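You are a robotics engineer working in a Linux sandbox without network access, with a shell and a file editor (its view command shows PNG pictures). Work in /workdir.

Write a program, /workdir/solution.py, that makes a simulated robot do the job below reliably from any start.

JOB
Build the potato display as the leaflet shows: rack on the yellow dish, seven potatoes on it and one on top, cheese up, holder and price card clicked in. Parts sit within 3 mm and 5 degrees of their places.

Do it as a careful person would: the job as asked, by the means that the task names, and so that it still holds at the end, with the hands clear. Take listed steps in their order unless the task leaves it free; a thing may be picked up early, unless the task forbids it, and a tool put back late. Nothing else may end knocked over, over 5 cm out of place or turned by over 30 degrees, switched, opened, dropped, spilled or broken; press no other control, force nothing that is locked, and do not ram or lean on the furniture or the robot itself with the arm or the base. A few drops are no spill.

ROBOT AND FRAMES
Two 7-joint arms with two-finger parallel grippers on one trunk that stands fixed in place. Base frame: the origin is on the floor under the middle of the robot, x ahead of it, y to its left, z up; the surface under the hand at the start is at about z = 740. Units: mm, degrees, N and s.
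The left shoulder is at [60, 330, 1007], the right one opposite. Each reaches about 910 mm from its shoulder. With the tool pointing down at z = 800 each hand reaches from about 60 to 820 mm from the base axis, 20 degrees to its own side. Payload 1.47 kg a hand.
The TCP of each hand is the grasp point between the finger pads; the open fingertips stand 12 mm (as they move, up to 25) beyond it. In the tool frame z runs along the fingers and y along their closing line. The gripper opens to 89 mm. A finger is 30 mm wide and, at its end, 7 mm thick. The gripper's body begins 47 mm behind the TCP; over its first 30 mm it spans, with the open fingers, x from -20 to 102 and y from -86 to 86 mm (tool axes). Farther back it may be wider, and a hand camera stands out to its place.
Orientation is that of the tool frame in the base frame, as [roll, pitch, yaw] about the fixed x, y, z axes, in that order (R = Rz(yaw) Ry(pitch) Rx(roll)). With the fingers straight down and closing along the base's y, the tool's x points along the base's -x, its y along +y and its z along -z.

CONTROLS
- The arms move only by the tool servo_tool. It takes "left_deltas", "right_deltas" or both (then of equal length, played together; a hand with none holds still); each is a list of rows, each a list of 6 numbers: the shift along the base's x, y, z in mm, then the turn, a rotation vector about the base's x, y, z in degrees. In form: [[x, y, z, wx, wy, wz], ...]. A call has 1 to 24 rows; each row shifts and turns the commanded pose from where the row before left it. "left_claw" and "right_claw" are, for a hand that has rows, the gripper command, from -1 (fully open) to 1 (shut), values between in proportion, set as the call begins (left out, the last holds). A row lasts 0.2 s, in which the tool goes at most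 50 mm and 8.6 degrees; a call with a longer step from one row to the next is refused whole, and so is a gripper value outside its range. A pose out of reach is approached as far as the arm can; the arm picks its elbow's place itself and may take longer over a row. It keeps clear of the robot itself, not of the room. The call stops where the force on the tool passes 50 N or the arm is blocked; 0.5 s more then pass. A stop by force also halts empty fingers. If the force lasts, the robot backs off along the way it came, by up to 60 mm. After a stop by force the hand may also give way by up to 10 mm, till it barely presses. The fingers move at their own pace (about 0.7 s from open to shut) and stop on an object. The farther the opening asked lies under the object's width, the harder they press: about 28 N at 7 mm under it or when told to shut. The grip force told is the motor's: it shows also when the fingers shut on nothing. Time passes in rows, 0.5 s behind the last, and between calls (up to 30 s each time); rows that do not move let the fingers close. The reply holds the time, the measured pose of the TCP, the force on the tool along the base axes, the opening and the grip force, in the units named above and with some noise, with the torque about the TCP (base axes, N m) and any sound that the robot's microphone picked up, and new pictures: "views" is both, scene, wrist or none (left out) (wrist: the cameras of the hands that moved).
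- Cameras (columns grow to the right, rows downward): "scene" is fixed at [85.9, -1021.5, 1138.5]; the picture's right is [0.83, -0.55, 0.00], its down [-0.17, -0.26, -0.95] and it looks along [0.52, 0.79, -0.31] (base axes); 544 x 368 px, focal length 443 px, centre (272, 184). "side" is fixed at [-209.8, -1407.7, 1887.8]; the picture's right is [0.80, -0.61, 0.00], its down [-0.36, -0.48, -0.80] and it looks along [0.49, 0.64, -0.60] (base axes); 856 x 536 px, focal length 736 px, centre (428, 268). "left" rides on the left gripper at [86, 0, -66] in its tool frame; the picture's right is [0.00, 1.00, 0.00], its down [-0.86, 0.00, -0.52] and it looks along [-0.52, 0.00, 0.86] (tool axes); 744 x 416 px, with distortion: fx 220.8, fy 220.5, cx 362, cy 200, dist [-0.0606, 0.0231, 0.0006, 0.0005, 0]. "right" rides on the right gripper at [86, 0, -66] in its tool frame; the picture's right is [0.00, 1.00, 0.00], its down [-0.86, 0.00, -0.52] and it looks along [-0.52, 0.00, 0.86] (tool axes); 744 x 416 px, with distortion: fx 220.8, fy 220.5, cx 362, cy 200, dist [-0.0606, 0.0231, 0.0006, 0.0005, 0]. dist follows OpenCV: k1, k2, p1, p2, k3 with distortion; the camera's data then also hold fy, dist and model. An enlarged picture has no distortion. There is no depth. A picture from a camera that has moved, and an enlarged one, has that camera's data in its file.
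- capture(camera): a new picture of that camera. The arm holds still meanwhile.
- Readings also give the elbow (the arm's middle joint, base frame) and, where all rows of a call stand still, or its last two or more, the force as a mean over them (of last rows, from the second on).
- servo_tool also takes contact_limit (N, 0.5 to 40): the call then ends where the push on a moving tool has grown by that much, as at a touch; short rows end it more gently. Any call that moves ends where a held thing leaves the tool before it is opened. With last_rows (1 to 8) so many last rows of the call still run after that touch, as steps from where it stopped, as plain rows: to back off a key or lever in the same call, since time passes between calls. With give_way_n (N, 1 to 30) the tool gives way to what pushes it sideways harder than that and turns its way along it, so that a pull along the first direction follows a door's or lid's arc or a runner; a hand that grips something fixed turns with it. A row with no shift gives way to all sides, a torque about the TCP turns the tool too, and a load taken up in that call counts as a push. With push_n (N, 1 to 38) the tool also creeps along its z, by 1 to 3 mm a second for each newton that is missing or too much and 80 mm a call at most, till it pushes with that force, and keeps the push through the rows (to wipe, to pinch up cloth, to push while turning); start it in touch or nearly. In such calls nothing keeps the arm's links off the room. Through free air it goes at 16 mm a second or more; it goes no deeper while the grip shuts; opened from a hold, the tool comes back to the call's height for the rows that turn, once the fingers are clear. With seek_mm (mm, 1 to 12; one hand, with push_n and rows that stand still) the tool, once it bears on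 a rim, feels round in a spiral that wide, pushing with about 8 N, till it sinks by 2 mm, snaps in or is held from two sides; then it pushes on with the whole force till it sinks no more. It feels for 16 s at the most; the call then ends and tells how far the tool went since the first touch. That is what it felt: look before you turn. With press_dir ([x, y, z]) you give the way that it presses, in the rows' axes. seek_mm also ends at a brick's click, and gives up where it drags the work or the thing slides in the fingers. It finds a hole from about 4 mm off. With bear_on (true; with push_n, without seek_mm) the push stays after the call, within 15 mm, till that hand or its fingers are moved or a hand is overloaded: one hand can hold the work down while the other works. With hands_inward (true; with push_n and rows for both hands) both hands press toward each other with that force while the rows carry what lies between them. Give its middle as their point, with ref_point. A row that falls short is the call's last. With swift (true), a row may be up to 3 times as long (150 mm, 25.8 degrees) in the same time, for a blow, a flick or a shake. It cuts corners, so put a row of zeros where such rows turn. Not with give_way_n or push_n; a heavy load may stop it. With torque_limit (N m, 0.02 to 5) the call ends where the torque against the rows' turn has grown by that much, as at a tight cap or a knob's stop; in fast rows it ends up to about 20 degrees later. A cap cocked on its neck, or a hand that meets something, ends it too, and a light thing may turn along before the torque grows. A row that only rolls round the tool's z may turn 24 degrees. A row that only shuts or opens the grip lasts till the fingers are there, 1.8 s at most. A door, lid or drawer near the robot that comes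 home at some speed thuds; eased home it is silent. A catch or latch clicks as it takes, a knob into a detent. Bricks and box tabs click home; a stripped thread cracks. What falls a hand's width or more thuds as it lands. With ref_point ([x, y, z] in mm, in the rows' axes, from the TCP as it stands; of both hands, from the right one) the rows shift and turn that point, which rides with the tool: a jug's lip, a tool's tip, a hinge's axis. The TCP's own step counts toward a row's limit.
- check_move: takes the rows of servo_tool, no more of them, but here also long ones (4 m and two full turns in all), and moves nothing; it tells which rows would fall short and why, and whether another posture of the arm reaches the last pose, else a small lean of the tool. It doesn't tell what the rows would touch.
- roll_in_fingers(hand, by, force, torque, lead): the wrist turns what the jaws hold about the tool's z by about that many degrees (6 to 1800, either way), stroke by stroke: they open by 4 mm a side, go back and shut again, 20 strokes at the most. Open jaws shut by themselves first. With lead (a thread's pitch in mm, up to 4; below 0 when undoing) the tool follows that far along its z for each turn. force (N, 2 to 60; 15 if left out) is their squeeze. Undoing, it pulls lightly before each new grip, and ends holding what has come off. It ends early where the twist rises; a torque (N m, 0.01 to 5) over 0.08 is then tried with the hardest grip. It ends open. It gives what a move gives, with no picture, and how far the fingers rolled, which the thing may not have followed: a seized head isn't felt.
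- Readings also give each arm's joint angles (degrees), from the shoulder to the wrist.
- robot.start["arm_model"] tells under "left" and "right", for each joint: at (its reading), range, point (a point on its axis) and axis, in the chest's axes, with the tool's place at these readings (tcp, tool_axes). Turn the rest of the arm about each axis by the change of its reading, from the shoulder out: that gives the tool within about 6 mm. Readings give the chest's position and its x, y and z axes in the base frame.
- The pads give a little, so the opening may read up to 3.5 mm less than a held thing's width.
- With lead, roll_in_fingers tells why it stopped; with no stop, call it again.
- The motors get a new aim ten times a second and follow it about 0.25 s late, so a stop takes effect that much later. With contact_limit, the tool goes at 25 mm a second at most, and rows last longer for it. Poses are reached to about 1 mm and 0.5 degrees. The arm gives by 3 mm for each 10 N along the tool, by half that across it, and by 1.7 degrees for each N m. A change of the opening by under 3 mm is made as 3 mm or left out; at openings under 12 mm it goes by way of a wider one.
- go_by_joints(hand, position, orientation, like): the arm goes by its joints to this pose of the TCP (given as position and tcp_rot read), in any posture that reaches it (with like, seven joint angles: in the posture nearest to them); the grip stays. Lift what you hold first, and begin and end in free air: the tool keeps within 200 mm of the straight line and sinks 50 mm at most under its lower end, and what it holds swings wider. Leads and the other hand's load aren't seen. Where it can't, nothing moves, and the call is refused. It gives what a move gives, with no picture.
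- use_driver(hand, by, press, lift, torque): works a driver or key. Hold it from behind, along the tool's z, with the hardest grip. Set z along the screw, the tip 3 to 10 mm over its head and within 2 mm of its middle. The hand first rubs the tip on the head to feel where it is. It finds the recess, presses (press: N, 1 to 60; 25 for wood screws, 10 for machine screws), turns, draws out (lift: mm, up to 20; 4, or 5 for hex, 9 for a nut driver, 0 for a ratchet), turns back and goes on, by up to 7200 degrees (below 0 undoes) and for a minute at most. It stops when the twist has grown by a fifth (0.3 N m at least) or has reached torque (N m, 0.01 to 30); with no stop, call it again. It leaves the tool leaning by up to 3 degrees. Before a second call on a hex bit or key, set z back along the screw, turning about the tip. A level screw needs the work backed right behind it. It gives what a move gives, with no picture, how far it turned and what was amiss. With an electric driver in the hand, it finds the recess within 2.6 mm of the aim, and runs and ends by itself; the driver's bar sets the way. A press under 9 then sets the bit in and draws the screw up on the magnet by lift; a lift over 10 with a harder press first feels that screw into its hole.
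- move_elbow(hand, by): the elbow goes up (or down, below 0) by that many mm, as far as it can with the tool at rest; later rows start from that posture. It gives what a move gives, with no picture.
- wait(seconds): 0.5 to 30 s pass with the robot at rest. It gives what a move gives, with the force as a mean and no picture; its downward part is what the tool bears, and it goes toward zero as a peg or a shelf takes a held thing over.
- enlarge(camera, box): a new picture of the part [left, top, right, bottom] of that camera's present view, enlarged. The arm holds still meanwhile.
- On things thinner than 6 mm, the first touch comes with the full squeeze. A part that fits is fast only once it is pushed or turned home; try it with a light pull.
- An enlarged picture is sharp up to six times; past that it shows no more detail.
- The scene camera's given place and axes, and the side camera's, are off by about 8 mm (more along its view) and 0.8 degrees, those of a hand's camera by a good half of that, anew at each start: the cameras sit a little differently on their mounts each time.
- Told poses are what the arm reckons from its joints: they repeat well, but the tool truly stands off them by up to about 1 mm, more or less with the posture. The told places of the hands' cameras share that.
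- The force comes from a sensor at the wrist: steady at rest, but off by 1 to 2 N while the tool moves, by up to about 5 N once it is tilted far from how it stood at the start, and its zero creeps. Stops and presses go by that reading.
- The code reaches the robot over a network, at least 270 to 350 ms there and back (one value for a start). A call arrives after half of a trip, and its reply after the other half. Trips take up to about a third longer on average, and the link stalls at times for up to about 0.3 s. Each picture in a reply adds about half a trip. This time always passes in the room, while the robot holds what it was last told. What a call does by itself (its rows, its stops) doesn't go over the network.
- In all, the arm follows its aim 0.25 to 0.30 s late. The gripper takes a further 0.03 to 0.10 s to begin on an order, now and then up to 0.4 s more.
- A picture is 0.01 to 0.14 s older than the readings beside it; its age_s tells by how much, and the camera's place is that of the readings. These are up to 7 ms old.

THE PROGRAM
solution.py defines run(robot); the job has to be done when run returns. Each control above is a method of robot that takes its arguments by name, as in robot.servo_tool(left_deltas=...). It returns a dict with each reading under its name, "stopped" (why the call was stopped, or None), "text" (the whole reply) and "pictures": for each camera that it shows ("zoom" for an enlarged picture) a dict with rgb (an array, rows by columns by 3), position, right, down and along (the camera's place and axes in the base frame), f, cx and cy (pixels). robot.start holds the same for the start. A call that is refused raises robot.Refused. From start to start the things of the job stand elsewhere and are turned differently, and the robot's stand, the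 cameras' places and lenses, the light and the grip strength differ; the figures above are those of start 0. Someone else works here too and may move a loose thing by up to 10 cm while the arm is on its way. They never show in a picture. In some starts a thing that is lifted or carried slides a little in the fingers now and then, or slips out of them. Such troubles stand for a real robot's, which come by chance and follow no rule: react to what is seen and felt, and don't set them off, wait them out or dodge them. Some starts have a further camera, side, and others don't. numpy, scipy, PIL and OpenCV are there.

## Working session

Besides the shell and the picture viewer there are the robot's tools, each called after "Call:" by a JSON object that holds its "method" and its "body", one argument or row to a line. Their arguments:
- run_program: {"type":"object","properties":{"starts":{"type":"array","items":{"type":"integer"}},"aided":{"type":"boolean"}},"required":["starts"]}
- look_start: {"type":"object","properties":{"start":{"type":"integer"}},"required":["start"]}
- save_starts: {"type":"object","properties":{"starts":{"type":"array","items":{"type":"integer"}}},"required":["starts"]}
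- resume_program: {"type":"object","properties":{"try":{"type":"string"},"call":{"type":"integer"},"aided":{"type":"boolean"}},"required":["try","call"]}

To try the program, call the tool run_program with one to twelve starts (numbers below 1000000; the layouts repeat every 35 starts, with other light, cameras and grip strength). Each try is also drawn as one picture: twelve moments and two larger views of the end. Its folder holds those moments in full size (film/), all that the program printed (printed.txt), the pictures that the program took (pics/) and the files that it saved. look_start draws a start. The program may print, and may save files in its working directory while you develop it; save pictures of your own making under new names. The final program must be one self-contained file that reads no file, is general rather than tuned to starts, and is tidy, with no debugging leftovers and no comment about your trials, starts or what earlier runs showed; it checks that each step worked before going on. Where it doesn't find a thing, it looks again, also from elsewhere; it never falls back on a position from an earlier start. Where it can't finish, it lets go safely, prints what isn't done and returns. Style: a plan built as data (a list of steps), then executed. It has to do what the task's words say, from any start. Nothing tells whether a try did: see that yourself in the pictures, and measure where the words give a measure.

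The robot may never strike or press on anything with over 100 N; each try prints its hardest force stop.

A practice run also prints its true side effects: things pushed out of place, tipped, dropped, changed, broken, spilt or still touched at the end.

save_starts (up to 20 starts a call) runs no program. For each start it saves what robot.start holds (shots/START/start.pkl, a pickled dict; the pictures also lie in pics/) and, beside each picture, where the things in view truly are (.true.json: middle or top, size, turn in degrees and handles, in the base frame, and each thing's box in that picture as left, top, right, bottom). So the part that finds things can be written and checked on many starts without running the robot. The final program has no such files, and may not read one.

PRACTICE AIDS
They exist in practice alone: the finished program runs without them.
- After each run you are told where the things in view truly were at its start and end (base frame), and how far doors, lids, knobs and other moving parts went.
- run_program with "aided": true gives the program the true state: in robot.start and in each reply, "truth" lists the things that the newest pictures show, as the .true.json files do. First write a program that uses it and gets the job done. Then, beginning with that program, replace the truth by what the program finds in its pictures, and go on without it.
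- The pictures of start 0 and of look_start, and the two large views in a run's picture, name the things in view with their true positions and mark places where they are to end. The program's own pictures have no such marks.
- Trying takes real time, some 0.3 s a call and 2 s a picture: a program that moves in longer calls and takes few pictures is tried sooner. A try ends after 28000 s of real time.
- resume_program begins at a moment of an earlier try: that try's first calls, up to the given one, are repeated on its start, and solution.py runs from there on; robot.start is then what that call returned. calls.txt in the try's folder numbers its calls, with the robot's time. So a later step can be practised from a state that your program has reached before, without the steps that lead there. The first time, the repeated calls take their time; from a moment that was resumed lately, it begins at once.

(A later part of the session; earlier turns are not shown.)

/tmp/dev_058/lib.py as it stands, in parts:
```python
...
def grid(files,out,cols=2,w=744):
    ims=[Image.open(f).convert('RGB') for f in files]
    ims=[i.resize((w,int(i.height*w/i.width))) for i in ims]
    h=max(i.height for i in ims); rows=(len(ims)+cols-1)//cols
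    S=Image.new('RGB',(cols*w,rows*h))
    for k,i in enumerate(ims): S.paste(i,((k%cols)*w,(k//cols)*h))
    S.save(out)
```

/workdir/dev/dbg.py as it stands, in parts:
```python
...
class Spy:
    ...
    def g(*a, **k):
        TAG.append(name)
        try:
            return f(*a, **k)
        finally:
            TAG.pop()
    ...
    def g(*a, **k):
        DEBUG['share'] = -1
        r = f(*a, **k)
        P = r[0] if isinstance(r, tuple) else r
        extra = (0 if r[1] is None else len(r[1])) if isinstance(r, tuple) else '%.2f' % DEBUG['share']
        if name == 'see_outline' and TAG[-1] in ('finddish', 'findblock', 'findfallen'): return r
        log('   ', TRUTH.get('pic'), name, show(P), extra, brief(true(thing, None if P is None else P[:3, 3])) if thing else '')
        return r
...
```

Call:
{"method": "run_program", "body": {
  "starts": [245,250,254,257,258,259,260,261,262,263,264,265],
  "aided": true
}}

```text
start 245: the program ran to its end; ended at 1127 s after 730 calls; force stops 0; side effects: none; picture: runs/058_start245/film.png
truly, at the start (base frame, mm): square yellow dish middle [575.0, -186.0, 776.0], turned -93.0 degrees; potato rack middle [471.0, -529.0, 765.0], turned -11.0 degrees; cheese potato middle [476.0, 61.0, 764.0], turned -179.0 degrees; cheese potato middle [479.0, 146.0, 764.0], turned 174.0 degrees; cheese potato middle [480.0, 229.0, 764.0], turned -1.0 degrees; cheese potato middle [574.0, 57.0, 764.0], turned 178.0 degrees; cheese potato middle [575.0, 140.0, 764.0], turned -6.0 degrees; cheese potato middle [580.0, 229.0, 764.0], turned -177.0 degrees; cheese potato middle [670.0, 50.0, 764.0], turned 2.0 degrees; cheese potato middle [675.0, 139.0, 764.0], turned 176.0 degrees; card holder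 middle [769.0, -467.0, 811.0], turned -55.0 degrees; cheese potato price card middle [836.0, -561.0, 781.0], turned -55.0 degrees; dark baking tray middle [576.0, 141.0, 746.0], turned -92.0 degrees; uncapped kale pouch middle [557.0, 400.0, 806.0], turned -87.0 degrees; uncapped kale pouch middle [627.0, 400.0, 806.0], turned -92.0 degrees
truly, at the end (base frame, mm): square yellow dish middle [575.0, -186.0, 776.0], turned -93.0 degrees; potato rack middle [575.0, -186.0, 820.0], turned -93.0 degrees; cheese potato middle [641.0, -237.0, 835.0], turned -93.0 degrees; cheese potato middle [646.0, -141.0, 835.0], turned -93.0 degrees; cheese potato middle [578.0, -108.0, 835.0], turned -93.0 degrees; cheese potato middle [570.0, -262.0, 835.0], turned -93.0 degrees; cheese potato middle [573.0, -186.0, 835.0], turned -93.0 degrees; cheese potato middle [506.0, -133.0, 835.0], turned -93.0 degrees; cheese potato middle [501.0, -230.0, 835.0], turned -93.0 degrees; cheese potato middle [573.0, -186.0, 874.0], turned -93.0 degrees; card holder middle [683.0, -192.0, 881.0], turned -93.0 degrees; cheese potato price card middle [684.0, -192.0, 969.0], turned -93.0 degrees; uncapped kale pouch middle [557.0, 400.0, 806.0], turned -87.0 degrees; uncapped carrot pouch middle [557.0, 520.0, 806.0], turned -93.0 degrees; uncapped kale pouch middle [627.0, 400.0, 806.0], turned -92.0 degrees; uncapped carrot pouch middle [627.0, 520.0, 806.0], turned -88.0 degrees
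truly, parts that move: pizza box inner wall turns from 90 (shut) to 0 (open) degrees: 0 at the start, 0 to 0 on the way, 0 at the end; pizza box wall top turns from 90 (shut) to 0 (open) degrees: -0 at the start, -0 to -0 on the way, -0 at the end; pizza box right front ear turns from 90 (shut) to 0 (open) degrees: -0 at the start, -0 to -0 on the way, -0 at the end; pizza box left front ear turns from 90 (shut) to 0 (open) degrees: -0 at the start, -0 to -0 on the way, -0 at the end
back left potato on the rack: the potato is not where it was
The potato display is built.

start 250: the program ran to its end; ended at 1530 s after 1033 calls; force stops 0; side effects: none; picture: runs/058_start250/film.png
truly, at the start (base frame, mm): square yellow dish middle [607.0, -158.0, 776.0], turned -85.0 degrees; potato rack middle [537.0, -483.0, 765.0], turned 26.0 degrees; cheese potato middle [449.0, 87.0, 764.0], turned 177.0 degrees; cheese potato middle [457.0, 173.0, 764.0], turned 170.0 degrees; cheese potato middle [463.0, 255.0, 764.0], turned -5.0 degrees; cheese potato middle [546.0, 77.0, 764.0], turned 174.0 degrees; cheese potato middle [552.0, 160.0, 764.0], turned -10.0 degrees; cheese potato middle [563.0, 249.0, 764.0], turned 179.0 degrees; cheese potato middle [641.0, 65.0, 764.0], turned -2.0 degrees; cheese potato middle [652.0, 153.0, 764.0], turned 172.0 degrees; card holder middle [802.0, -420.0, 811.0], turned -65.0 degrees; cheese potato price card middle [850.0, -524.0, 781.0], turned -65.0 degrees; dark baking tray middle [553.0, 162.0, 746.0], turned -96.0 degrees; uncapped kale pouch middle [557.0, 400.0, 806.0], turned -87.0 degrees; uncapped kale pouch middle [627.0, 400.0, 806.0], turned -92.0 degrees; uncapped kale pouch middle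 [697.0, 400.0, 806.0], turned -89.0 degrees
truly, at the end (base frame, mm): square yellow dish middle [607.0, -158.0, 776.0], turned -85.0 degrees; potato rack middle [602.0, -162.0, 820.0], turned -86.0 degrees; cheese potato middle [674.0, -204.0, 835.0], turned -86.0 degrees; cheese potato middle [605.0, -238.0, 835.0], turned -86.0 degrees; cheese potato middle [600.0, -161.0, 874.0], turned -86.0 degrees; cheese potato middle [667.0, -108.0, 835.0], turned -87.0 degrees; cheese potato middle [601.0, -161.0, 835.0], turned -86.0 degrees; cheese potato middle [527.0, -117.0, 835.0], turned -86.0 degrees; cheese potato middle [595.0, -84.0, 835.0], turned -86.0 degrees; cheese potato middle [534.0, -213.0, 835.0], turned -86.0 degrees; card holder middle [729.0, -144.0, 893.0], turned -83.0 degrees; cheese potato price card middle [851.0, -523.0, 781.0], turned -66.0 degrees; uncapped kale pouch middle [557.0, 400.0, 806.0], turned -87.0 degrees; uncapped carrot pouch middle [557.0, 520.0, 806.0], turned -93.0 degrees; uncapped kale pouch middle [627.0, 400.0, 806.0], turned -92.0 degrees; uncapped carrot pouch middle [627.0, 520.0, 806.0], turned -88.0 degrees
truly, parts that move: pizza box inner wall turns from 90 (shut) to 0 (open) degrees: 0 at the start, 0 to 0 on the way, 0 at the end
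front right potato on the rack: the left hand was stopped
holder clicked in: the holder is not to be seen
holder clicked in: the holder is not to be seen
holder clicked in: the holder is not to be seen
holder clicked in: the holder is not to be seen
holder clicked in: the holder is not to be seen
Not done: holder clicked in; price card clicked in

start 254: the program ran to its end; ended at 1275 s after 860 calls; force stops 0; side effects: none; picture: runs/058_start254/film.png
truly, at the start (base frame, mm): square yellow dish middle [635.0, -116.0, 776.0], turned -91.0 degrees; potato rack middle [498.0, -452.0, 765.0], turned -87.0 degrees; cheese potato middle [522.0, 113.0, 764.0], turned -173.0 degrees; cheese potato middle [516.0, 198.0, 764.0], turned -180.0 degrees; cheese potato middle [508.0, 281.0, 764.0], turned 5.0 degrees; cheese potato middle [620.0, 120.0, 764.0], turned -176.0 degrees; cheese potato middle [612.0, 202.0, 764.0], turned 0.0 degrees; cheese potato middle [608.0, 291.0, 764.0], turned -171.0 degrees; cheese potato middle [716.0, 123.0, 764.0], turned 8.0 degrees; cheese potato middle [712.0, 212.0, 764.0], turned -178.0 degrees; card holder middle [745.0, -421.0, 811.0], turned -68.0 degrees; cheese potato price card middle [789.0, -527.0, 781.0], turned -68.0 degrees; uncapped kale pouch middle [557.0, 450.0, 806.0], turned -87.0 degrees; dark baking tray middle [613.0, 204.0, 746.0], turned -86.0 degrees; uncapped kale pouch middle [627.0, 450.0, 806.0], turned -92.0 degrees; uncapped kale pouch middle [697.0, 450.0, 806.0], turned -89.0 degrees
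truly, at the end (base frame, mm): square yellow dish middle [635.0, -116.0, 776.0], turned -91.0 degrees; potato rack middle [636.0, -116.0, 820.0], turned -91.0 degrees; cheese potato middle [704.0, -164.0, 835.0], turned -91.0 degrees; cheese potato middle [705.0, -68.0, 835.0], turned -91.0 degrees; cheese potato middle [634.0, -116.0, 835.0], turned -91.0 degrees; cheese potato middle [634.0, -193.0, 835.0], turned -91.0 degrees; cheese potato middle [635.0, -39.0, 835.0], turned -91.0 degrees; cheese potato middle [565.0, -66.0, 835.0], turned -91.0 degrees; cheese potato middle [564.0, -162.0, 835.0], turned -91.0 degrees; cheese potato middle [635.0, -115.0, 874.0], turned -91.0 degrees; card holder middle [744.0, -118.0, 881.0], turned -91.0 degrees; cheese potato price card middle [744.0, -118.0, 969.0], turned -91.0 degrees; uncapped kale pouch middle [557.0, 450.0, 806.0], turned -87.0 degrees; uncapped carrot pouch middle [557.0, 570.0, 806.0], turned -93.0 degrees; uncapped kale pouch middle [627.0, 450.0, 806.0], turned -92.0 degrees; uncapped carrot pouch middle [627.0, 570.0, 806.0], turned -88.0 degrees
truly, parts that move: pizza box inner wall turns from 90 (shut) to 0 (open) degrees: 0 at the start, 0 to 0 on the way, 0 at the end; pizza box wall top turns from 90 (shut) to 0 (open) degrees: -0 at the start, -0 to -0 on the way, -0 at the end; pizza box front wall turns from 90 (shut) to 0 (open) degrees: -0 at the start, -0 to -0 on the way, -0 at the end; pizza box left front ear turns from 90 (shut) to 0 (open) degrees: -0 at the start, -0 to -0 on the way, -0 at the end
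price card clicked in: the right hand was stopped
The potato display is built.

start 257: the program ran to its end; ended at 1376 s after 860 calls; force stops 0; side effects: none; picture: runs/058_start257/film.png
truly, at the start (base frame, mm): square yellow dish middle [469.0, -177.0, 776.0], turned 8.0 degrees; potato rack middle [445.0, -517.0, 765.0], turned -108.0 degrees; cheese potato middle [520.0, 58.0, 764.0], turned -176.0 degrees; cheese potato middle [518.0, 144.0, 764.0], turned 177.0 degrees; cheese potato middle [514.0, 226.0, 764.0], turned 2.0 degrees; cheese potato middle [618.0, 60.0, 764.0], turned -179.0 degrees; cheese potato middle [614.0, 142.0, 764.0], turned -3.0 degrees; cheese potato middle [614.0, 232.0, 764.0], turned -174.0 degrees; cheese potato middle [714.0, 58.0, 764.0], turned 5.0 degrees; cheese potato middle [714.0, 148.0, 764.0], turned 179.0 degrees; card holder middle [751.0, -326.0, 811.0], turned -78.0 degrees; cheese potato price card middle [776.0, -438.0, 781.0], turned -78.0 degrees; dark baking tray middle [615.0, 144.0, 746.0], turned -89.0 degrees; uncapped kale pouch middle [557.0, 400.0, 806.0], turned -87.0 degrees; uncapped kale pouch middle [627.0, 400.0, 806.0], turned -92.0 degrees; uncapped kale pouch middle [697.0, 400.0, 806.0], turned -89.0 degrees
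truly, at the end (base frame, mm): square yellow dish middle [469.0, -177.0, 776.0], turned 8.0 degrees; potato rack middle [469.0, -176.0, 820.0], turned -82.0 degrees; cheese potato middle [543.0, -212.0, 835.0], turned -82.0 degrees; cheese potato middle [530.0, -117.0, 835.0], turned -82.0 degrees; cheese potato middle [467.0, -174.0, 874.0], turned -82.0 degrees; cheese potato middle [478.0, -250.0, 835.0], turned -82.0 degrees; cheese potato middle [468.0, -176.0, 835.0], turned -82.0 degrees; cheese potato middle [405.0, -232.0, 835.0], turned -82.0 degrees; cheese potato middle [458.0, -99.0, 835.0], turned -82.0 degrees; cheese potato middle [391.0, -136.0, 835.0], turned -82.0 degrees; card holder middle [576.0, -160.0, 881.0], turned -82.0 degrees; cheese potato price card middle [577.0, -160.0, 969.0], turned -82.0 degrees; uncapped kale pouch middle [557.0, 400.0, 806.0], turned -87.0 degrees; uncapped carrot pouch middle [557.0, 520.0, 806.0], turned -93.0 degrees; uncapped kale pouch middle [627.0, 400.0, 806.0], turned -92.0 degrees; uncapped carrot pouch middle [627.0, 520.0, 806.0], turned -88.0 degrees
truly, parts that move: pizza box inner wall turns from 90 (shut) to 0 (open) degrees: 0 at the start, 0 to 0 on the way, 0 at the end; pizza box wall top turns from 90 (shut) to 0 (open) degrees: -0 at the start, -0 to -0 on the way, -0 at the end; pizza box right front ear turns from 90 (shut) to 0 (open) degrees: -0 at the start, -0 to -0 on the way, -0 at the end; pizza box front wall turns from 90 (shut) to 0 (open) degrees: -0 at the start, -0 to -0 on the way, -0 at the end
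rack on the dish: the rack is not where it was
middle potato on the rack: the right hand was stopped
The potato display is built.

start 258: the program ran to its end; ended at 1073 s after 713 calls; force stops 0; side effects: none; picture: runs/058_start258/film.png
truly, at the start (base frame, mm): square yellow dish middle [631.0, -143.0, 776.0], turned 88.0 degrees; potato rack middle [519.0, -437.0, 765.0], turned -3.0 degrees; cheese potato middle [516.0, 73.0, 764.0], turned -174.0 degrees; cheese potato middle [512.0, 159.0, 764.0], turned 179.0 degrees; cheese potato middle [506.0, 242.0, 764.0], turned 4.0 degrees; cheese potato middle [614.0, 78.0, 764.0], turned -177.0 degrees; cheese potato middle [608.0, 160.0, 764.0], turned -1.0 degrees; cheese potato middle [606.0, 250.0, 764.0], turned -172.0 degrees; cheese potato middle [710.0, 79.0, 764.0], turned 7.0 degrees; cheese potato middle [708.0, 168.0, 764.0], turned -179.0 degrees; card holder middle [796.0, -363.0, 811.0], turned -95.0 degrees; cheese potato price card middle [788.0, -478.0, 781.0], turned -95.0 degrees; dark baking tray middle [609.0, 162.0, 746.0], turned -87.0 degrees; uncapped kale pouch middle [557.0, 400.0, 806.0], turned -87.0 degrees; uncapped kale pouch middle [627.0, 400.0, 806.0], turned -92.0 degrees; uncapped kale pouch middle [697.0, 400.0, 806.0], turned -89.0 degrees
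truly, at the end (base frame, mm): square yellow dish middle [631.0, -143.0, 776.0], turned 88.0 degrees; potato rack middle [631.0, -142.0, 820.0], turned -92.0 degrees; cheese potato middle [699.0, -192.0, 835.0], turned -92.0 degrees; cheese potato middle [700.0, -96.0, 835.0], turned -92.0 degrees; cheese potato middle [630.0, -141.0, 835.0], turned -92.0 degrees; cheese potato middle [628.0, -218.0, 835.0], turned -92.0 degrees; cheese potato middle [632.0, -64.0, 835.0], turned -92.0 degrees; cheese potato middle [561.0, -91.0, 835.0], turned -92.0 degrees; cheese potato middle [558.0, -188.0, 835.0], turned -92.0 degrees; cheese potato middle [629.0, -142.0, 874.0], turned -91.0 degrees; card holder middle [739.0, -146.0, 881.0], turned -92.0 degrees; cheese potato price card middle [740.0, -145.0, 969.0], turned -91.0 degrees; uncapped kale pouch middle [557.0, 400.0, 806.0], turned -87.0 degrees; uncapped carrot pouch middle [557.0, 520.0, 806.0], turned -93.0 degrees; uncapped kale pouch middle [627.0, 400.0, 806.0], turned -92.0 degrees; uncapped carrot pouch middle [627.0, 520.0, 806.0], turned -88.0 degrees
truly, parts that move: pizza box inner wall turns from 90 (shut) to 0 (open) degrees: 0 at the start, 0 to 0 on the way, 0 at the end
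The potato display is built.

start 259: the program ran to its end; ended at 1238 s after 808 calls; force stops 0; side effects: none; picture: runs/058_start259/film.png
truly, at the start (base frame, mm): square yellow dish middle [618.0, -187.0, 776.0], turned -6.0 degrees; potato rack middle [594.0, -505.0, 765.0], turned -80.0 degrees; cheese potato middle [484.0, 66.0, 764.0], turned -177.0 degrees; cheese potato middle [485.0, 152.0, 764.0], turned 176.0 degrees; cheese potato middle [484.0, 235.0, 764.0], turned 1.0 degrees; cheese potato middle [583.0, 65.0, 764.0], turned 180.0 degrees; cheese potato middle [581.0, 148.0, 764.0], turned -4.0 degrees; cheese potato middle [584.0, 237.0, 764.0], turned -175.0 degrees; cheese potato middle [679.0, 61.0, 764.0], turned 4.0 degrees; cheese potato middle [681.0, 150.0, 764.0], turned 178.0 degrees; card holder middle [874.0, -386.0, 811.0], turned -68.0 degrees; cheese potato price card middle [918.0, -492.0, 781.0], turned -68.0 degrees; dark baking tray middle [582.0, 149.0, 746.0], turned -90.0 degrees; uncapped kale pouch middle [557.0, 400.0, 806.0], turned -87.0 degrees; uncapped kale pouch middle [627.0, 400.0, 806.0], turned -92.0 degrees; uncapped kale pouch middle [697.0, 400.0, 806.0], turned -89.0 degrees
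truly, at the end (base frame, mm): square yellow dish middle [618.0, -187.0, 776.0], turned -6.0 degrees; potato rack middle [617.0, -187.0, 820.0], turned -95.0 degrees; cheese potato middle [681.0, -240.0, 835.0], turned -95.0 degrees; cheese potato middle [690.0, -144.0, 835.0], turned -95.0 degrees; cheese potato middle [614.0, -186.0, 835.0], turned -95.0 degrees; cheese potato middle [608.0, -263.0, 835.0], turned -95.0 degrees; cheese potato middle [623.0, -109.0, 835.0], turned -95.0 degrees; cheese potato middle [551.0, -131.0, 835.0], turned -95.0 degrees; cheese potato middle [541.0, -228.0, 835.0], turned -95.0 degrees; cheese potato middle [616.0, -185.0, 874.0], turned -95.0 degrees; card holder middle [724.0, -197.0, 881.0], turned -95.0 degrees; cheese potato price card middle [725.0, -198.0, 969.0], turned -95.0 degrees; uncapped kale pouch middle [557.0, 400.0, 806.0], turned -87.0 degrees; uncapped carrot pouch middle [557.0, 520.0, 806.0], turned -93.0 degrees; uncapped kale pouch middle [627.0, 400.0, 806.0], turned -92.0 degrees; uncapped carrot pouch middle [627.0, 520.0, 806.0], turned -88.0 degrees
truly, parts that move: pizza box inner wall turns from 90 (shut) to 0 (open) degrees: 0 at the start, 0 to 0 on the way, 0 at the end; pizza box left front ear turns from 90 (shut) to 0 (open) degrees: -0 at the start, -0 to -0 on the way, -0 at the end
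front left potato on the rack: the potato is not where it was
The potato display is built.

start 260: the program ran to its end; ended at 1109 s after 735 calls; force stops 0; side effects: none; picture: runs/058_start260/film.png
truly, at the start (base frame, mm): square yellow dish middle [623.0, -203.0, 776.0], turned -88.0 degrees; potato rack middle [504.0, -522.0, 765.0], turned -160.0 degrees; cheese potato middle [518.0, 46.0, 764.0], turned -175.0 degrees; cheese potato middle [516.0, 132.0, 764.0], turned 178.0 degrees; cheese potato middle [511.0, 215.0, 764.0], turned 3.0 degrees; cheese potato middle [616.0, 49.0, 764.0], turned -178.0 degrees; cheese potato middle [612.0, 132.0, 764.0], turned -2.0 degrees; cheese potato middle [611.0, 221.0, 764.0], turned -173.0 degrees; cheese potato middle [713.0, 49.0, 764.0], turned 6.0 degrees; cheese potato middle [712.0, 139.0, 764.0], turned 180.0 degrees; card holder middle [923.0, -389.0, 811.0], turned -116.0 degrees; cheese potato price card middle [874.0, -493.0, 781.0], turned -116.0 degrees; uncapped kale pouch middle [557.0, 400.0, 806.0], turned -87.0 degrees; uncapped kale pouch middle [627.0, 400.0, 806.0], turned -92.0 degrees; dark baking tray middle [613.0, 134.0, 746.0], turned -88.0 degrees; uncapped kale pouch middle [697.0, 400.0, 806.0], turned -89.0 degrees
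truly, at the end (base frame, mm): square yellow dish middle [623.0, -203.0, 776.0], turned -88.0 degrees; potato rack middle [623.0, -204.0, 820.0], turned -88.0 degrees; cheese potato middle [693.0, -248.0, 835.0], turned -88.0 degrees; cheese potato middle [689.0, -152.0, 835.0], turned -88.0 degrees; cheese potato middle [621.0, -203.0, 835.0], turned -88.0 degrees; cheese potato middle [624.0, -280.0, 835.0], turned -88.0 degrees; cheese potato middle [618.0, -126.0, 835.0], turned -88.0 degrees; cheese potato middle [550.0, -157.0, 835.0], turned -88.0 degrees; cheese potato middle [553.0, -254.0, 835.0], turned -88.0 degrees; cheese potato middle [621.0, -204.0, 874.0], turned -88.0 degrees; card holder middle [731.0, -200.0, 881.0], turned -87.0 degrees; cheese potato price card middle [731.0, -199.0, 969.0], turned -87.0 degrees; uncapped kale pouch middle [557.0, 400.0, 806.0], turned -87.0 degrees; uncapped carrot pouch middle [557.0, 520.0, 806.0], turned -93.0 degrees; uncapped kale pouch middle [627.0, 400.0, 806.0], turned -92.0 degrees; uncapped carrot pouch middle [627.0, 520.0, 806.0], turned -88.0 degrees
truly, parts that move: pizza box inner wall turns from 90 (shut) to 0 (open) degrees: 0 at the start, 0 to 0 on the way, 0 at the end; pizza box wall top turns from 90 (shut) to 0 (open) degrees: -0 at the start, -0 to -0 on the way, -0 at the end; pizza box right front ear turns from 90 (shut) to 0 (open) degrees: -0 at the start, -0 to -0 on the way, -0 at the end; pizza box front wall turns from 90 (shut) to 0 (open) degrees: -0 at the start, -0 to -0 on the way, -0 at the end
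The potato display is built.

start 261: the program ran to its end; ended at 1115 s after 758 calls; force stops 0; side effects: none; picture: runs/058_start261/film.png
truly, at the start (base frame, mm): square yellow dish middle [529.0, -212.0, 776.0], turned 167.0 degrees; potato rack middle [512.0, -542.0, 765.0], turned -73.0 degrees; cheese potato middle [434.0, 68.0, 764.0], turned 175.0 degrees; cheese potato middle [446.0, 153.0, 764.0], turned 168.0 degrees; cheese potato middle [455.0, 236.0, 764.0], turned -7.0 degrees; cheese potato middle [532.0, 55.0, 764.0], turned 172.0 degrees; cheese potato middle [540.0, 138.0, 764.0], turned -12.0 degrees; cheese potato middle [554.0, 226.0, 764.0], turned 177.0 degrees; cheese potato middle [627.0, 39.0, 764.0], turned -4.0 degrees; cheese potato middle [640.0, 128.0, 764.0], turned 170.0 degrees; card holder middle [821.0, -385.0, 811.0], turned -68.0 degrees; cheese potato price card middle [865.0, -492.0, 781.0], turned -68.0 degrees; dark baking tray middle [542.0, 139.0, 746.0], turned -98.0 degrees; uncapped kale pouch middle [557.0, 400.0, 806.0], turned -87.0 degrees; uncapped kale pouch middle [627.0, 400.0, 806.0], turned -92.0 degrees; slotted block middle [843.0, -438.0, 754.0], turned -68.0 degrees
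truly, at the end (base frame, mm): square yellow dish middle [529.0, -212.0, 776.0], turned 167.0 degrees; potato rack middle [529.0, -211.0, 820.0], turned -103.0 degrees; cheese potato middle [586.0, -273.0, 835.0], turned -103.0 degrees; cheese potato middle [511.0, -285.0, 835.0], turned -103.0 degrees; cheese potato middle [449.0, -242.0, 835.0], turned -103.0 degrees; cheese potato middle [607.0, -179.0, 835.0], turned -103.0 degrees; cheese potato middle [528.0, -210.0, 835.0], turned -103.0 degrees; cheese potato middle [470.0, -147.0, 835.0], turned -103.0 degrees; cheese potato middle [545.0, -135.0, 835.0], turned -103.0 degrees; cheese potato middle [528.0, -209.0, 874.0], turned -103.0 degrees; card holder middle [634.0, -236.0, 881.0], turned -103.0 degrees; cheese potato price card middle [633.0, -236.0, 969.0], turned -102.0 degrees; uncapped kale pouch middle [557.0, 400.0, 806.0], turned -87.0 degrees; uncapped carrot pouch middle [557.0, 520.0, 806.0], turned -93.0 degrees; uncapped kale pouch middle [627.0, 400.0, 806.0], turned -92.0 degrees; uncapped carrot pouch middle [627.0, 520.0, 806.0], turned -88.0 degrees
truly, parts that move: pizza box inner wall turns from 90 (shut) to 0 (open) degrees: 0 at the start, 0 to 0 on the way, 0 at the end; pizza box left front ear turns from 90 (shut) to 0 (open) degrees: -0 at the start, -0 to -0 on the way, -0 at the end
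front left potato on the rack: the left hand was stopped
potato on top: the left hand was stopped
The potato display is built.

start 262: the program ran to its end; ended at 1147 s after 738 calls; force stops 0; side effects: none; picture: runs/058_start262/film.png
truly, at the start (base frame, mm): square yellow dish middle [595.0, -209.0, 776.0], turned 4.0 degrees; potato rack middle [480.0, -515.0, 765.0], turned -164.0 degrees; cheese potato middle [509.0, 87.0, 764.0], turned 178.0 degrees; cheese potato middle [517.0, 173.0, 764.0], turned 171.0 degrees; cheese potato middle [522.0, 256.0, 764.0], turned -4.0 degrees; cheese potato middle [606.0, 78.0, 764.0], turned 175.0 degrees; cheese potato middle [612.0, 161.0, 764.0], turned -9.0 degrees; cheese potato middle [622.0, 250.0, 764.0], turned 180.0 degrees; cheese potato middle [702.0, 67.0, 764.0], turned -1.0 degrees; cheese potato middle [712.0, 155.0, 764.0], turned 173.0 degrees; card holder middle [834.0, -303.0, 811.0], turned -54.0 degrees; cheese potato price card middle [903.0, -395.0, 781.0], turned -54.0 degrees; dark baking tray middle [613.0, 163.0, 746.0], turned -95.0 degrees; uncapped kale pouch middle [557.0, 400.0, 806.0], turned -87.0 degrees; uncapped kale pouch middle [627.0, 400.0, 806.0], turned -92.0 degrees; uncapped kale pouch middle [697.0, 400.0, 806.0], turned -89.0 degrees
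truly, at the end (base frame, mm): square yellow dish middle [595.0, -209.0, 776.0], turned 4.0 degrees; potato rack middle [595.0, -208.0, 820.0], turned -86.0 degrees; cheese potato middle [667.0, -250.0, 835.0], turned -86.0 degrees; cheese potato middle [660.0, -154.0, 835.0], turned -86.0 degrees; cheese potato middle [588.0, -131.0, 835.0], turned -86.0 degrees; cheese potato middle [599.0, -284.0, 835.0], turned -85.0 degrees; cheese potato middle [594.0, -208.0, 835.0], turned -86.0 degrees; cheese potato middle [520.0, -164.0, 835.0], turned -86.0 degrees; cheese potato middle [526.0, -261.0, 835.0], turned -86.0 degrees; cheese potato middle [594.0, -207.0, 874.0], turned -85.0 degrees; card holder middle [703.0, -200.0, 881.0], turned -86.0 degrees; cheese potato price card middle [704.0, -200.0, 969.0], turned -86.0 degrees; uncapped kale pouch middle [557.0, 400.0, 806.0], turned -87.0 degrees; uncapped carrot pouch middle [557.0, 520.0, 806.0], turned -93.0 degrees; uncapped kale pouch middle [627.0, 400.0, 806.0], turned -92.0 degrees; uncapped carrot pouch middle [627.0, 520.0, 806.0], turned -88.0 degrees
truly, parts that move: pizza box inner wall turns from 90 (shut) to 0 (open) degrees: 0 at the start, 0 to 0 on the way, 0 at the end; pizza box wall top turns from 90 (shut) to 0 (open) degrees: -0 at the start, -0 to -0 on the way, -0 at the end; pizza box right front ear turns from 90 (shut) to 0 (open) degrees: -0 at the start, -0 to -0 on the way, -0 at the end; pizza box front wall turns from 90 (shut) to 0 (open) degrees: -0 at the start, -0 to -0 on the way, -0 at the end; pizza box left front ear turns from 90 (shut) to 0 (open) degrees: -0 at the start, -0 to -0 on the way, -0 at the end
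The potato display is built.

start 263: the program ran to its end; ended at 1040 s after 697 calls; force stops 0; side effects: none; picture: runs/058_start263/film.png
truly, at the start (base frame, mm): square yellow dish middle [597.0, -293.0, 776.0], turned 177.0 degrees; potato rack middle [592.0, -632.0, 765.0], turned 46.0 degrees; cheese potato middle [452.0, -73.0, 764.0], turned -178.0 degrees; cheese potato middle [453.0, 13.0, 764.0], turned 175.0 degrees; cheese potato middle [452.0, 96.0, 764.0], turned 0.0 degrees; cheese potato middle [550.0, -74.0, 764.0], turned 179.0 degrees; cheese potato middle [549.0, 8.0, 764.0], turned -5.0 degrees; cheese potato middle [552.0, 98.0, 764.0], turned -176.0 degrees; cheese potato middle [646.0, -79.0, 764.0], turned 3.0 degrees; cheese potato middle [649.0, 10.0, 764.0], turned 177.0 degrees; card holder middle [839.0, -455.0, 811.0], turned -104.0 degrees; cheese potato price card middle [813.0, -567.0, 781.0], turned -104.0 degrees; dark baking tray middle [550.0, 10.0, 746.0], turned -91.0 degrees; uncapped kale pouch middle [557.0, 300.0, 806.0], turned -87.0 degrees
truly, at the end (base frame, mm): square yellow dish middle [597.0, -293.0, 776.0], turned 177.0 degrees; potato rack middle [596.0, -293.0, 820.0], turned -93.0 degrees; cheese potato middle [595.0, -292.0, 874.0], turned -93.0 degrees; cheese potato middle [662.0, -343.0, 835.0], turned -94.0 degrees; cheese potato middle [590.0, -369.0, 835.0], turned -94.0 degrees; cheese potato middle [667.0, -248.0, 835.0], turned -94.0 degrees; cheese potato middle [595.0, -292.0, 835.0], turned -93.0 degrees; cheese potato middle [522.0, -336.0, 835.0], turned -93.0 degrees; cheese potato middle [599.0, -215.0, 835.0], turned -93.0 degrees; cheese potato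 middle [528.0, -240.0, 835.0], turned -93.0 degrees; card holder middle [704.0, -299.0, 881.0], turned -93.0 degrees; cheese potato price card middle [703.0, -299.0, 969.0], turned -93.0 degrees; uncapped carrot pouch middle [557.0, 420.0, 806.0], turned -93.0 degrees; uncapped kale pouch middle [557.0, 300.0, 806.0], turned -87.0 degrees; uncapped carrot pouch middle [627.0, 420.0, 806.0], turned -88.0 degrees; uncapped kale pouch middle [627.0, 300.0, 806.0], turned -92.0 degrees
truly, parts that move: pizza box inner wall turns from 90 (shut) to 0 (open) degrees: 0 at the start, 0 to 0 on the way, 0 at the end
back right potato on the rack: the right hand was stopped
The potato display is built.

start 264: the program ran to its end; ended at 1026 s after 700 calls; force stops 0; side effects: none; picture: runs/058_start264/film.png
truly, at the start (base frame, mm): square yellow dish middle [608.0, -155.0, 776.0], turned -92.0 degrees; potato rack middle [486.0, -489.0, 765.0], turned -80.0 degrees; cheese potato middle [451.0, 84.0, 764.0], turned -175.0 degrees; cheese potato middle [449.0, 170.0, 764.0], turned 178.0 degrees; cheese potato middle [444.0, 253.0, 764.0], turned 3.0 degrees; cheese potato middle [549.0, 87.0, 764.0], turned -178.0 degrees; cheese potato middle [545.0, 169.0, 764.0], turned -2.0 degrees; cheese potato middle [544.0, 259.0, 764.0], turned -173.0 degrees; cheese potato middle [645.0, 86.0, 764.0], turned 6.0 degrees; cheese potato middle [645.0, 175.0, 764.0], turned 180.0 degrees; card holder middle [719.0, -402.0, 811.0], turned -89.0 degrees; cheese potato price card middle [722.0, -516.0, 781.0], turned -89.0 degrees; dark baking tray middle [546.0, 171.0, 746.0], turned -88.0 degrees; uncapped kale pouch middle [557.0, 400.0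, 806.0], turned -87.0 degrees; uncapped kale pouch middle [627.0, 400.0, 806.0], turned -92.0 degrees; uncapped carrot pouch middle [557.0, 520.0, 806.0], turned -93.0 degrees
truly, at the end (base frame, mm): square yellow dish middle [608.0, -155.0, 776.0], turned -92.0 degrees; potato rack middle [608.0, -156.0, 820.0], turned -92.0 degrees; cheese potato middle [674.0, -205.0, 835.0], turned -92.0 degrees; cheese potato middle [678.0, -109.0, 835.0], turned -92.0 degrees; cheese potato middle [609.0, -77.0, 835.0], turned -92.0 degrees; cheese potato middle [604.0, -231.0, 835.0], turned -92.0 degrees; cheese potato middle [606.0, -155.0, 835.0], turned -92.0 degrees; cheese potato middle [538.0, -104.0, 835.0], turned -92.0 degrees; cheese potato middle [535.0, -201.0, 835.0], turned -92.0 degrees; cheese potato middle [607.0, -154.0, 874.0], turned -92.0 degrees; card holder middle [716.0, -160.0, 881.0], turned -92.0 degrees; cheese potato price card middle [716.0, -159.0, 969.0], turned -91.0 degrees; uncapped kale pouch middle [557.0, 400.0, 806.0], turned -87.0 degrees; uncapped carrot pouch middle [557.0, 520.0, 806.0], turned -93.0 degrees; uncapped kale pouch middle [627.0, 400.0, 806.0], turned -92.0 degrees; uncapped carrot pouch middle [627.0, 520.0, 806.0], turned -88.0 degrees
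truly, parts that move: pizza box left front ear turns from 90 (shut) to 0 (open) degrees: -0 at the start, -0 to -0 on the way, -0 at the end
The potato display is built.

start 265: the program ran to its end; ended at 1154 s after 767 calls; force stops 0; side effects: none; picture: runs/058_start265/film.png
truly, at the start (base frame, mm): square yellow dish middle [615.0, -127.0, 776.0], turned -92.0 degrees; potato rack middle [579.0, -424.0, 765.0], turned 5.0 degrees; cheese potato middle [508.0, 99.0, 764.0], turned -174.0 degrees; cheese potato middle [503.0, 185.0, 764.0], turned 179.0 degrees; cheese potato middle [496.0, 267.0, 764.0], turned 4.0 degrees; cheese potato middle [606.0, 105.0, 764.0], turned -177.0 degrees; cheese potato middle [599.0, 187.0, 764.0], turned -1.0 degrees; cheese potato middle [596.0, 276.0, 764.0], turned -172.0 degrees; cheese potato middle [702.0, 107.0, 764.0], turned 7.0 degrees; cheese potato middle [699.0, 196.0, 764.0], turned -179.0 degrees; card holder middle [900.0, -259.0, 811.0], turned -112.0 degrees; cheese potato price card middle [857.0, -366.0, 781.0], turned -112.0 degrees; dark baking tray middle [600.0, 189.0, 746.0], turned -87.0 degrees; uncapped kale pouch middle [557.0, 450.0, 806.0], turned -87.0 degrees; uncapped kale pouch middle [627.0, 450.0, 806.0], turned -92.0 degrees
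truly, at the end (base frame, mm): square yellow dish middle [615.0, -127.0, 776.0], turned -92.0 degrees; potato rack middle [615.0, -128.0, 820.0], turned -92.0 degrees; cheese potato middle [682.0, -177.0, 835.0], turned -92.0 degrees; cheese potato middle [684.0, -80.0, 835.0], turned -92.0 degrees; cheese potato middle [614.0, -126.0, 835.0], turned -92.0 degrees; cheese potato middle [612.0, -204.0, 835.0], turned -92.0 degrees; cheese potato middle [615.0, -50.0, 835.0], turned -92.0 degrees; cheese potato middle [545.0, -77.0, 835.0], turned -91.0 degrees; cheese potato middle [542.0, -174.0, 835.0], turned -92.0 degrees; cheese potato middle [614.0, -127.0, 874.0], turned -91.0 degrees; card holder middle [723.0, -131.0, 881.0], turned -91.0 degrees; cheese potato price card middle [724.0, -130.0, 969.0], turned -91.0 degrees; uncapped kale pouch middle [557.0, 450.0, 806.0], turned -87.0 degrees; uncapped carrot pouch middle [557.0, 570.0, 806.0], turned -93.0 degrees; uncapped kale pouch middle [627.0, 450.0, 806.0], turned -92.0 degrees; uncapped carrot pouch middle [627.0, 570.0, 806.0], turned -88.0 degrees
truly, parts that move: pizza box inner wall turns from 90 (shut) to 0 (open) degrees: 0 at the start, 0 to 0 on the way, 0 at the end; pizza box wall top turns from 90 (shut) to 0 (open) degrees: -0 at the start, -0 to -0 on the way, -0 at the end; pizza box front wall turns from 90 (shut) to 0 (open) degrees: -0 at the start, -0 to -0 on the way, -0 at the end
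The potato display is built.
```

```bash
cd /workdir/dev; n=$(grep -n "holder" ../runs/058_start250/log.txt | head -3 | cut -d: -f1 | tr '\n' ' '); echo $n; grep -n "" ../runs/058_start250/log.txt | sed -n '/potato on top/,$p' | cut -c1-220 | head -70; grep -n mount ../runs/058_start250/log.txt
```

```text
48 210 215
188:ACT potato on top #612 916s R [-3, 5, 24, 102, -6, 64, 23] [133, -312, 1295]
189:    112_fetchpotato_lz see_potato (439.6 199.9 772.1 yaw -28.4 tilt 73.7) 21 T(444 219 765 yaw -19 tilt 73)
190:    113_fallenpotato_lz see_potato None 0 T(679 -198 835 yaw -86 tilt 0)
191:    114_fallenpotato_lz see_potato None 0 T(679 -198 835 yaw -86 tilt 0)
192:    115_fallenpotato_lz see_potato None 0 T(679 -198 835 yaw -86 tilt 0)
193:    116_fallenpotato_lz see_potato None 0 T(679 -198 835 yaw -86 tilt 0)
194:    117_fallenpotato_lz see_potato (440.0 199.8 772.9 yaw -28.1 tilt 73.1) 32 T(444 219 765 yaw -19 tilt 73)
195:    GRIP (440.0 199.8 772.9 yaw -28.1 tilt 73.1) right (0, -10, 86)
196:    118_takepotato_rz see_potato (441.3 201.6 772.8 yaw -28.0 tilt 73.4) 35 T(444 219 765 yaw -19 tilt 73)
197:    120_fetchpotato_lz see_potato (444.0 87.0 784.1 yaw 75.2 tilt 0.5) 37 T(446 86 764 yaw 75 tilt 0)
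198:    GRIP (444.0 87.0 784.1 yaw 75.2 tilt 0.5) right (0, 0, 65)
199:    121_takepotato_rz see_potato (445.2 88.4 784.9 yaw 75.2 tilt 0.1) 39 T(446 86 764 yaw 75 tilt 0)
200:    122_setpotato_rw see_rack (607.6 -155.6 815.5 yaw -85.0 tilt 0.3) 0.84 T(606 -157 820 yaw -85 tilt 0)
201:    123_setpotato_rz see_potato (607.7 -155.0 940.6 yaw -85.3 tilt 0.7) 32 T(606 -156 919 yaw -86 tilt 1)
202:    in hand potato [0.2, 0.3, 0.1, 0.2, -0.1, 0.0]
203:    124_finddish_rz see_dish (606.6 -155.9 811.5 yaw -85.1 tilt 0.0) 0.86 T(607 -158 776 yaw -85 tilt 0)
204:    124_finddish_rz see_rack (606.7 -155.7 815.1 yaw -85.0 tilt 0.5) 0.79 T(606 -157 820 yaw -85 tilt 0)
205:    125_potatosits_rz see_potato (606.8 -156.3 895.1 yaw -85.0 tilt 0.3) 39 T(605 -157 874 yaw -85 tilt 0)
206:    OFF potatosits [0.6, -0.0, -0.6, 0.1, 0.2, 0.1] True
207:DONE potato on top #693 1056s
208:    126_findblock_rz see_block (702.5 -477.0 768.0 yaw -108.7 tilt 0.0) 0.91 T(701 -479 754 yaw -109 tilt 0)
209:DONE block still within reach #696 1060s
210:ACT holder clicked in #696 1060s R [44, -26, -54, 133, -25, 35, 4] [17, -429, 1284]
211:    127_finddish_rz see_dish (606.6 -155.7 811.4 yaw -85.1 tilt 0.0) 0.86 T(607 -158 776 yaw -85 tilt 0)
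212:    127_finddish_rz see_rack (606.7 -155.7 815.2 yaw -85.1 tilt 0.3) 0.80 T(606 -157 820 yaw -85 tilt 0)
213:    128_findblock_rz see_block (702.3 -477.0 768.0 yaw -108.6 tilt 0.0) 0.89 T(701 -479 754 yaw -109 tilt 0)
214:    128_findblock_rz see_outline (717.8 -422.0 746.0 yaw -109.1 tilt 0.0) 0.85 
215:    129_takeholder_rw see_outline (718.7 -422.5 746.0 yaw -108.9 tilt 0.0) 0.79 
216:    131_lineupholder_rz see_outline (691.9 -195.6 880.6 yaw -84.6 tilt 5.4) 0.74 
217:    in hand holder [0.2, 5.3, 6.5, 5.5, -0.2, 0.4]
218:    132_lineupholder_rw see_rack (607.5 -156.0 815.2 yaw -84.9 tilt 0.3) 0.83 T(606 -157 820 yaw -85 tilt 0)
219:    132_lineupholder_rw see_outline (713.1 -146.8 844.0 yaw -85.1 tilt 0.1) 0.74 
220:    134_lineupholder_rz see_outline (687.6 -196.5 873.4 yaw -85.0 tilt 0.2) 0.75 
221:    in hand holder [-0.4, -0.1, -0.1, 0.0, -0.2, 0.2]
222:    135_lineupholder_rw see_rack (607.5 -155.9 815.2 yaw -85.0 tilt 0.3) 0.76 T(606 -157 820 yaw -85 tilt 0)
223:    135_lineupholder_rw see_outline (714.3 -146.4 844.5 yaw -85.0 tilt 0.3) 0.72 
224:    ! #742 clickin 1128s r [710.0, -147.6, 910.2] [0.4, 0.5, 2.9] 12.0 [49, 34, -39, 97, 27, 33, -4] stopped in row 20 (right hand): the force on the tool changed by as much as was asked; the commanded pose now lies 
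225:    137_lineupholder_rz see_outline (685.5 -196.2 862.1 yaw -90.3 tilt 9.4) 0.69 
226:    in hand holder [-0.5, -0.7, -11.7, 5.3, 7.7, -5.3]
227:    138_lineupholder_rw see_rack (606.8 -155.8 815.2 yaw -84.8 tilt 0.3) 0.77 T(606 -157 820 yaw -85 tilt 0)
228:    138_lineupholder_rw see_outline (714.2 -146.6 845.8 yaw -85.0 tilt 0.5) 0.59 
229:    ! #759 clickin 1169s r [719.5, -139.0, 914.1] [3.3, 1.6, 9.4] 12.0 [48, 38, -38, 88, 18, 43, -3] the right tool went since the first touch: [-0.6, -4.3, -2.1]
230:    140_lineupholder_rz see_outline (685.6 -196.6 872.3 yaw -84.2 tilt 0.6) 0.43 
231:    in hand holder [0.1, -1.1, -1.0, 0.4, -0.4, 0.7]
232:    141_lineupholder_rw see_rack (607.8 -158.0 815.2 yaw -85.4 tilt 0.3) 0.79 T(607 -159 820 yaw -86 tilt 0)
233:    141_lineupholder_rw see_outline None 0.27 
234:    143_lineupholder_rz see_outline (686.9 -199.3 873.3 yaw -85.1 tilt 0.1) 0.42 
235:    in hand holder [-0.3, 0.0, -0.0, -0.1, -0.0, 0.1]
236:    144_lineupholder_rw see_rack (607.8 -158.0 815.2 yaw -85.4 tilt 0.3) 0.76 T(607 -159 820 yaw -86 tilt 0)
237:    144_lineupholder_rw see_outline None 0.29 
238:    146_lineupholder_rz see_outline (687.1 -199.4 873.9 yaw -85.6 tilt 0.1) 0.42 
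239:    in hand holder [0.2, -0.1, -0.0, -0.0, 0.0, 0.1]
240:    147_lineupholder_rw see_rack (607.9 -158.0 815.2 yaw -85.3 tilt 0.3) 0.75 T(607 -159 820 yaw -86 tilt 0)
241:    147_lineupholder_rw see_outline None 0.24 
242:    ! #811 clickin 1254s r [722.1, -141.6, 910.3] [2.5, -1.3, 10.5] 12.0 [46, 39, -37, 87, 17, 43, -1] the right tool went since the first touch: [-0.5, -3.2, -3.6]
243:    ! #813 clickin 1256s r [722.0, -141.4, 910.3] [0.8, 0.7, 1.8] 12.0 [46, 39, -36, 87, 17, 43, -1] stopped in row 2 (right hand): the force on the tool changed by as much as was asked; the commanded pose now lies o
244:    148_finddish_rz see_dish (606.7 -155.7 811.6 yaw -85.1 tilt 0.0) 0.89 T(607 -158 776 yaw -85 tilt 0)
245:    148_finddish_rz see_rack (602.5 -160.2 815.3 yaw -86.0 tilt 0.2) 0.79 T(602 -162 820 yaw -86 tilt 0)
246:    149_holdersits_rz see_outline (708.7 -153.9 829.5 yaw -86.0 tilt 0.0) 0.88 
247:    150_holdersits_rz see_outline (709.6 -159.6 826.7 yaw -86.0 tilt 0.0) 0.88 
248:ACT holder clicked in #827 1272s R [59, 14, -45, 91, 5, 60, 14] [146, -260, 1283]
249:    151_finddish_rz see_dish (606.4 -155.6 811.2 yaw -85.1 tilt 0.0) 0.88 T(607 -158 776 yaw -85 tilt 0)
250:    151_finddish_rz see_rack (602.2 -160.2 815.1 yaw -86.0 tilt 0.1) 0.83 T(602 -162 820 yaw -86 tilt 0)
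251:    152_findblock_rz see_block (702.2 -476.6 768.0 yaw -108.6 tilt 0.0) 0.93 T(701 -478 754 yaw -109 tilt 0)
252:    152_findblock_rz see_outline None 0.00 
253:    joints #841 1293s right [-15, -26, 0, 126, 3, 69, -16] [439.5, -420.5, 1079.0] None
254:  TROUBLE #847 ['x', 'setholder', 'pickupholder'] the holder is not to be seen
255:    157_finddish_rz see_dish (606.6 -156.5 811.3 yaw -85.1 tilt 0.0) 0.87 T(607 -158 776 yaw -85 tilt 0)
256:    157_finddish_rz see_rack (602.4 -160.8 815.0 yaw -86.0 tilt 0.5) 0.79 T(602 -162 820 yaw -86 tilt 0)
257:    158_holdersits_rz see_outline (710.2 -154.1 803.7 yaw -86.0 tilt 0.0) 0.88 
10:    mount [2.4, -1.5, -3.6, 0.0, -0.5, -0.1] 0.08
20:    mount [4.4, -1.6, -10.0, 0.1, -0.3, -0.2] 0.10
```

```bash
cd /workdir/dev; cat > /tmp/g1.py <<'E'
from lib import *
R='../runs/058_start250/'
fs=[glob.glob(R+f'{n}_*.png')[0] for n in (130,131,133,134,135,136,137,138)]
grid(fs,'/tmp/g.png',2,744)
E
./py /tmp/g1.py; sed -n '/^72[0-9] /,/^76[0-9] /p' ../runs/058_start250/trace.txt | cut -c1-170 | tail -32
```

```text
722 1102 lineupholder r 1 [708.0, -146.7, 926.5] [-180.0, -24.7, 4.1] F [0.3, 0.9, 1.2] w 12.0 [51, 33, -41, 97, 25, 35, -2] None
723 1104 lineupholder r 1 [708.5, -147.0, 926.9] [-179.8, -24.4, 4.4] F [0.8, 0.6, 1.6] w 12.0 [51, 33, -40, 96, 26, 35, -3] None
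724 1105 lineupholder r 1 [708.3, -147.1, 926.4] [-179.9, -24.5, 4.3] F [0.8, 1.0, 0.7] w 12.0 [51, 33, -40, 97, 25, 35, -3] None
725 1106 lineupholder r 1 [708.3, -147.1, 926.4] [-179.9, -24.5, 4.4] F [0.8, 0.9, 0.7] w 12.0 [51, 33, -40, 97, 25, 35, -3] None
727 1108 lineupholder r 2 [708.1, -147.7, 954.0] [-179.9, -24.4, 4.3] F [0.6, 1.1, 1.2] w 12.0 [51, 31, -42, 95, 23, 39, -2] None
728 1110 lineupholder r 4 [681.8, -197.2, 954.9] [-179.8, -24.5, 4.3] F [0.5, 1.2, 1.1] w 12.0 [52, 23, -44, 106, 21, 34, -5] None
729 1111 lineupholder r 1 [682.1, -197.3, 954.8] [-179.9, -24.5, 4.3] F [0.5, 1.2, 0.8] w 12.0 [52, 23, -44, 105, 21, 34, -5] None
731 1112 lineupholder r 1 [682.1, -197.3, 954.9] [-179.9, -24.5, 4.3] F [0.4, 1.2, 0.8] w 12.0 [52, 23, -44, 105, 21, 34, -5] None
733 1115 lineupholder r 4 [709.5, -148.4, 955.1] [-179.9, -24.5, 4.3] F [0.5, 0.8, 1.1] w 12.0 [52, 31, -42, 95, 24, 39, -2] None
734 1116 lineupholder r 3 [708.0, -148.0, 926.2] [-179.9, -24.4, 4.4] F [0.4, 0.9, 0.9] w 12.0 [51, 33, -40, 97, 25, 35, -3] None
735 1117 lineupholder r 1 [708.9, -148.2, 927.0] [-179.9, -24.5, 4.4] F [0.2, 0.8, 1.1] w 12.0 [51, 33, -40, 96, 26, 35, -3] None
736 1118 lineupholder r 1 [709.3, -147.0, 926.8] [-179.9, -24.5, 4.4] F [0.4, 1.1, 1.1] w 12.0 [51, 33, -40, 96, 26, 35, -3] None
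737 1120 lineupholder r 1 [709.3, -147.1, 926.8] [-179.9, -24.5, 4.4] F [0.4, 1.0, 1.0] w 12.0 [51, 33, -40, 96, 26, 35, -3] None
738 1121 lineupholder r 1 [708.9, -147.8, 926.5] [-179.4, -24.7, 4.1] F [0.3, 1.5, 0.9] w 12.0 [50, 32, -40, 97, 26, 35, -3] None
739 1122 lineupholder r 1 [708.9, -147.8, 926.6] [-179.4, -24.7, 4.1] F [0.2, 1.4, 0.9] w 12.0 [50, 32, -40, 97, 26, 35, -3] None
740 1123 lineupholder r 1 [708.9, -147.8, 926.6] [-179.4, -24.7, 4.1] F [0.2, 1.3, 0.9] w 12.0 [50, 32, -40, 97, 26, 35, -3] None
742 1128 clickin r 24 [710.0, -147.6, 910.2] [-179.5, -24.5, 4.1] F [0.4, 0.5, 2.9] w 12.0 [49, 34, -39, 97, 27, 33, -4] stopped in row 20 (right hand): the force on the 
743 1130 clickin r 4 [708.6, -147.7, 929.5] [-179.5, -24.3, 4.2] F [0.4, 1.1, 0.7] w 12.0 [50, 32, -40, 96, 25, 36, -3] None
744 1132 lineupholder r 5 [680.9, -198.2, 953.9] [-179.5, -24.2, 4.1] F [0.3, 0.8, 0.8] w 12.0 [52, 23, -43, 106, 21, 35, -5] None
745 1133 lineupholder r 1 [681.1, -198.0, 955.4] [-179.5, -24.3, 4.1] F [0.3, 0.9, 1.3] w 12.0 [52, 22, -43, 106, 21, 35, -5] None
747 1135 lineupholder r 1 [681.1, -198.0, 955.4] [-179.5, -24.3, 4.1] F [0.3, 1.0, 1.1] w 12.0 [52, 22, -43, 106, 21, 35, -5] None
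749 1138 lineupholder r 5 [715.5, -135.5, 965.7] [172.4, -18.5, 12.4] F [0.6, 0.8, 0.9] w 12.0 [49, 36, -40, 82, 17, 52, -2] None
750 1139 lineupholder r 3 [716.3, -135.1, 937.5] [172.3, -18.6, 12.4] F [0.5, 0.5, 0.9] w 12.0 [50, 38, -41, 85, 19, 48, -3] None
751 1140 lineupholder r 1 [716.1, -134.7, 937.5] [172.4, -18.5, 12.5] F [0.5, 0.6, 0.8] w 12.0 [50, 38, -41, 85, 19, 48, -3] None
752 1141 lineupholder r 1 [717.1, -135.3, 937.4] [172.4, -18.5, 12.5] F [0.4, 0.6, 1.0] w 12.0 [49, 38, -41, 84, 19, 48, -3] None
753 1142 lineupholder r 1 [717.1, -135.4, 937.5] [172.4, -18.5, 12.5] F [0.5, 0.7, 0.9] w 12.0 [49, 38, -41, 84, 19, 48, -3] None
754 1143 lineupholder r 1 [716.1, -135.5, 938.4] [172.5, -19.2, 12.4] F [0.6, 0.9, 0.7] w 12.0 [50, 37, -41, 86, 19, 47, -3] None
755 1144 lineupholder r 1 [716.1, -135.2, 938.4] [172.5, -19.2, 12.4] F [0.5, 0.9, 0.7] w 12.0 [50, 37, -41, 86, 19, 47, -3] None
756 1146 lineupholder r 1 [716.1, -135.1, 938.5] [172.5, -19.2, 12.4] F [0.5, 1.0, 0.8] w 12.0 [50, 37, -41, 86, 19, 47, -3] None
758 1152 clickin r 24 [719.9, -134.4, 916.4] [172.1, -19.7, 12.6] F [1.5, 1.0, 16.1] w 12.0 [49, 39, -40, 87, 20, 44, -3] None
759 1169 clickin r 2 [719.5, -139.0, 914.1] [172.2, -19.7, 12.5] F [3.3, 1.6, 9.4] w 12.0 [48, 38, -38, 88, 18, 43, -3] None
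760 1171 clickin r 6 [715.8, -139.7, 933.4] [172.3, -18.6, 12.5] F [0.5, 0.8, 1.4] w 12.0 [48, 37, -39, 86, 17, 47, -2] None
```

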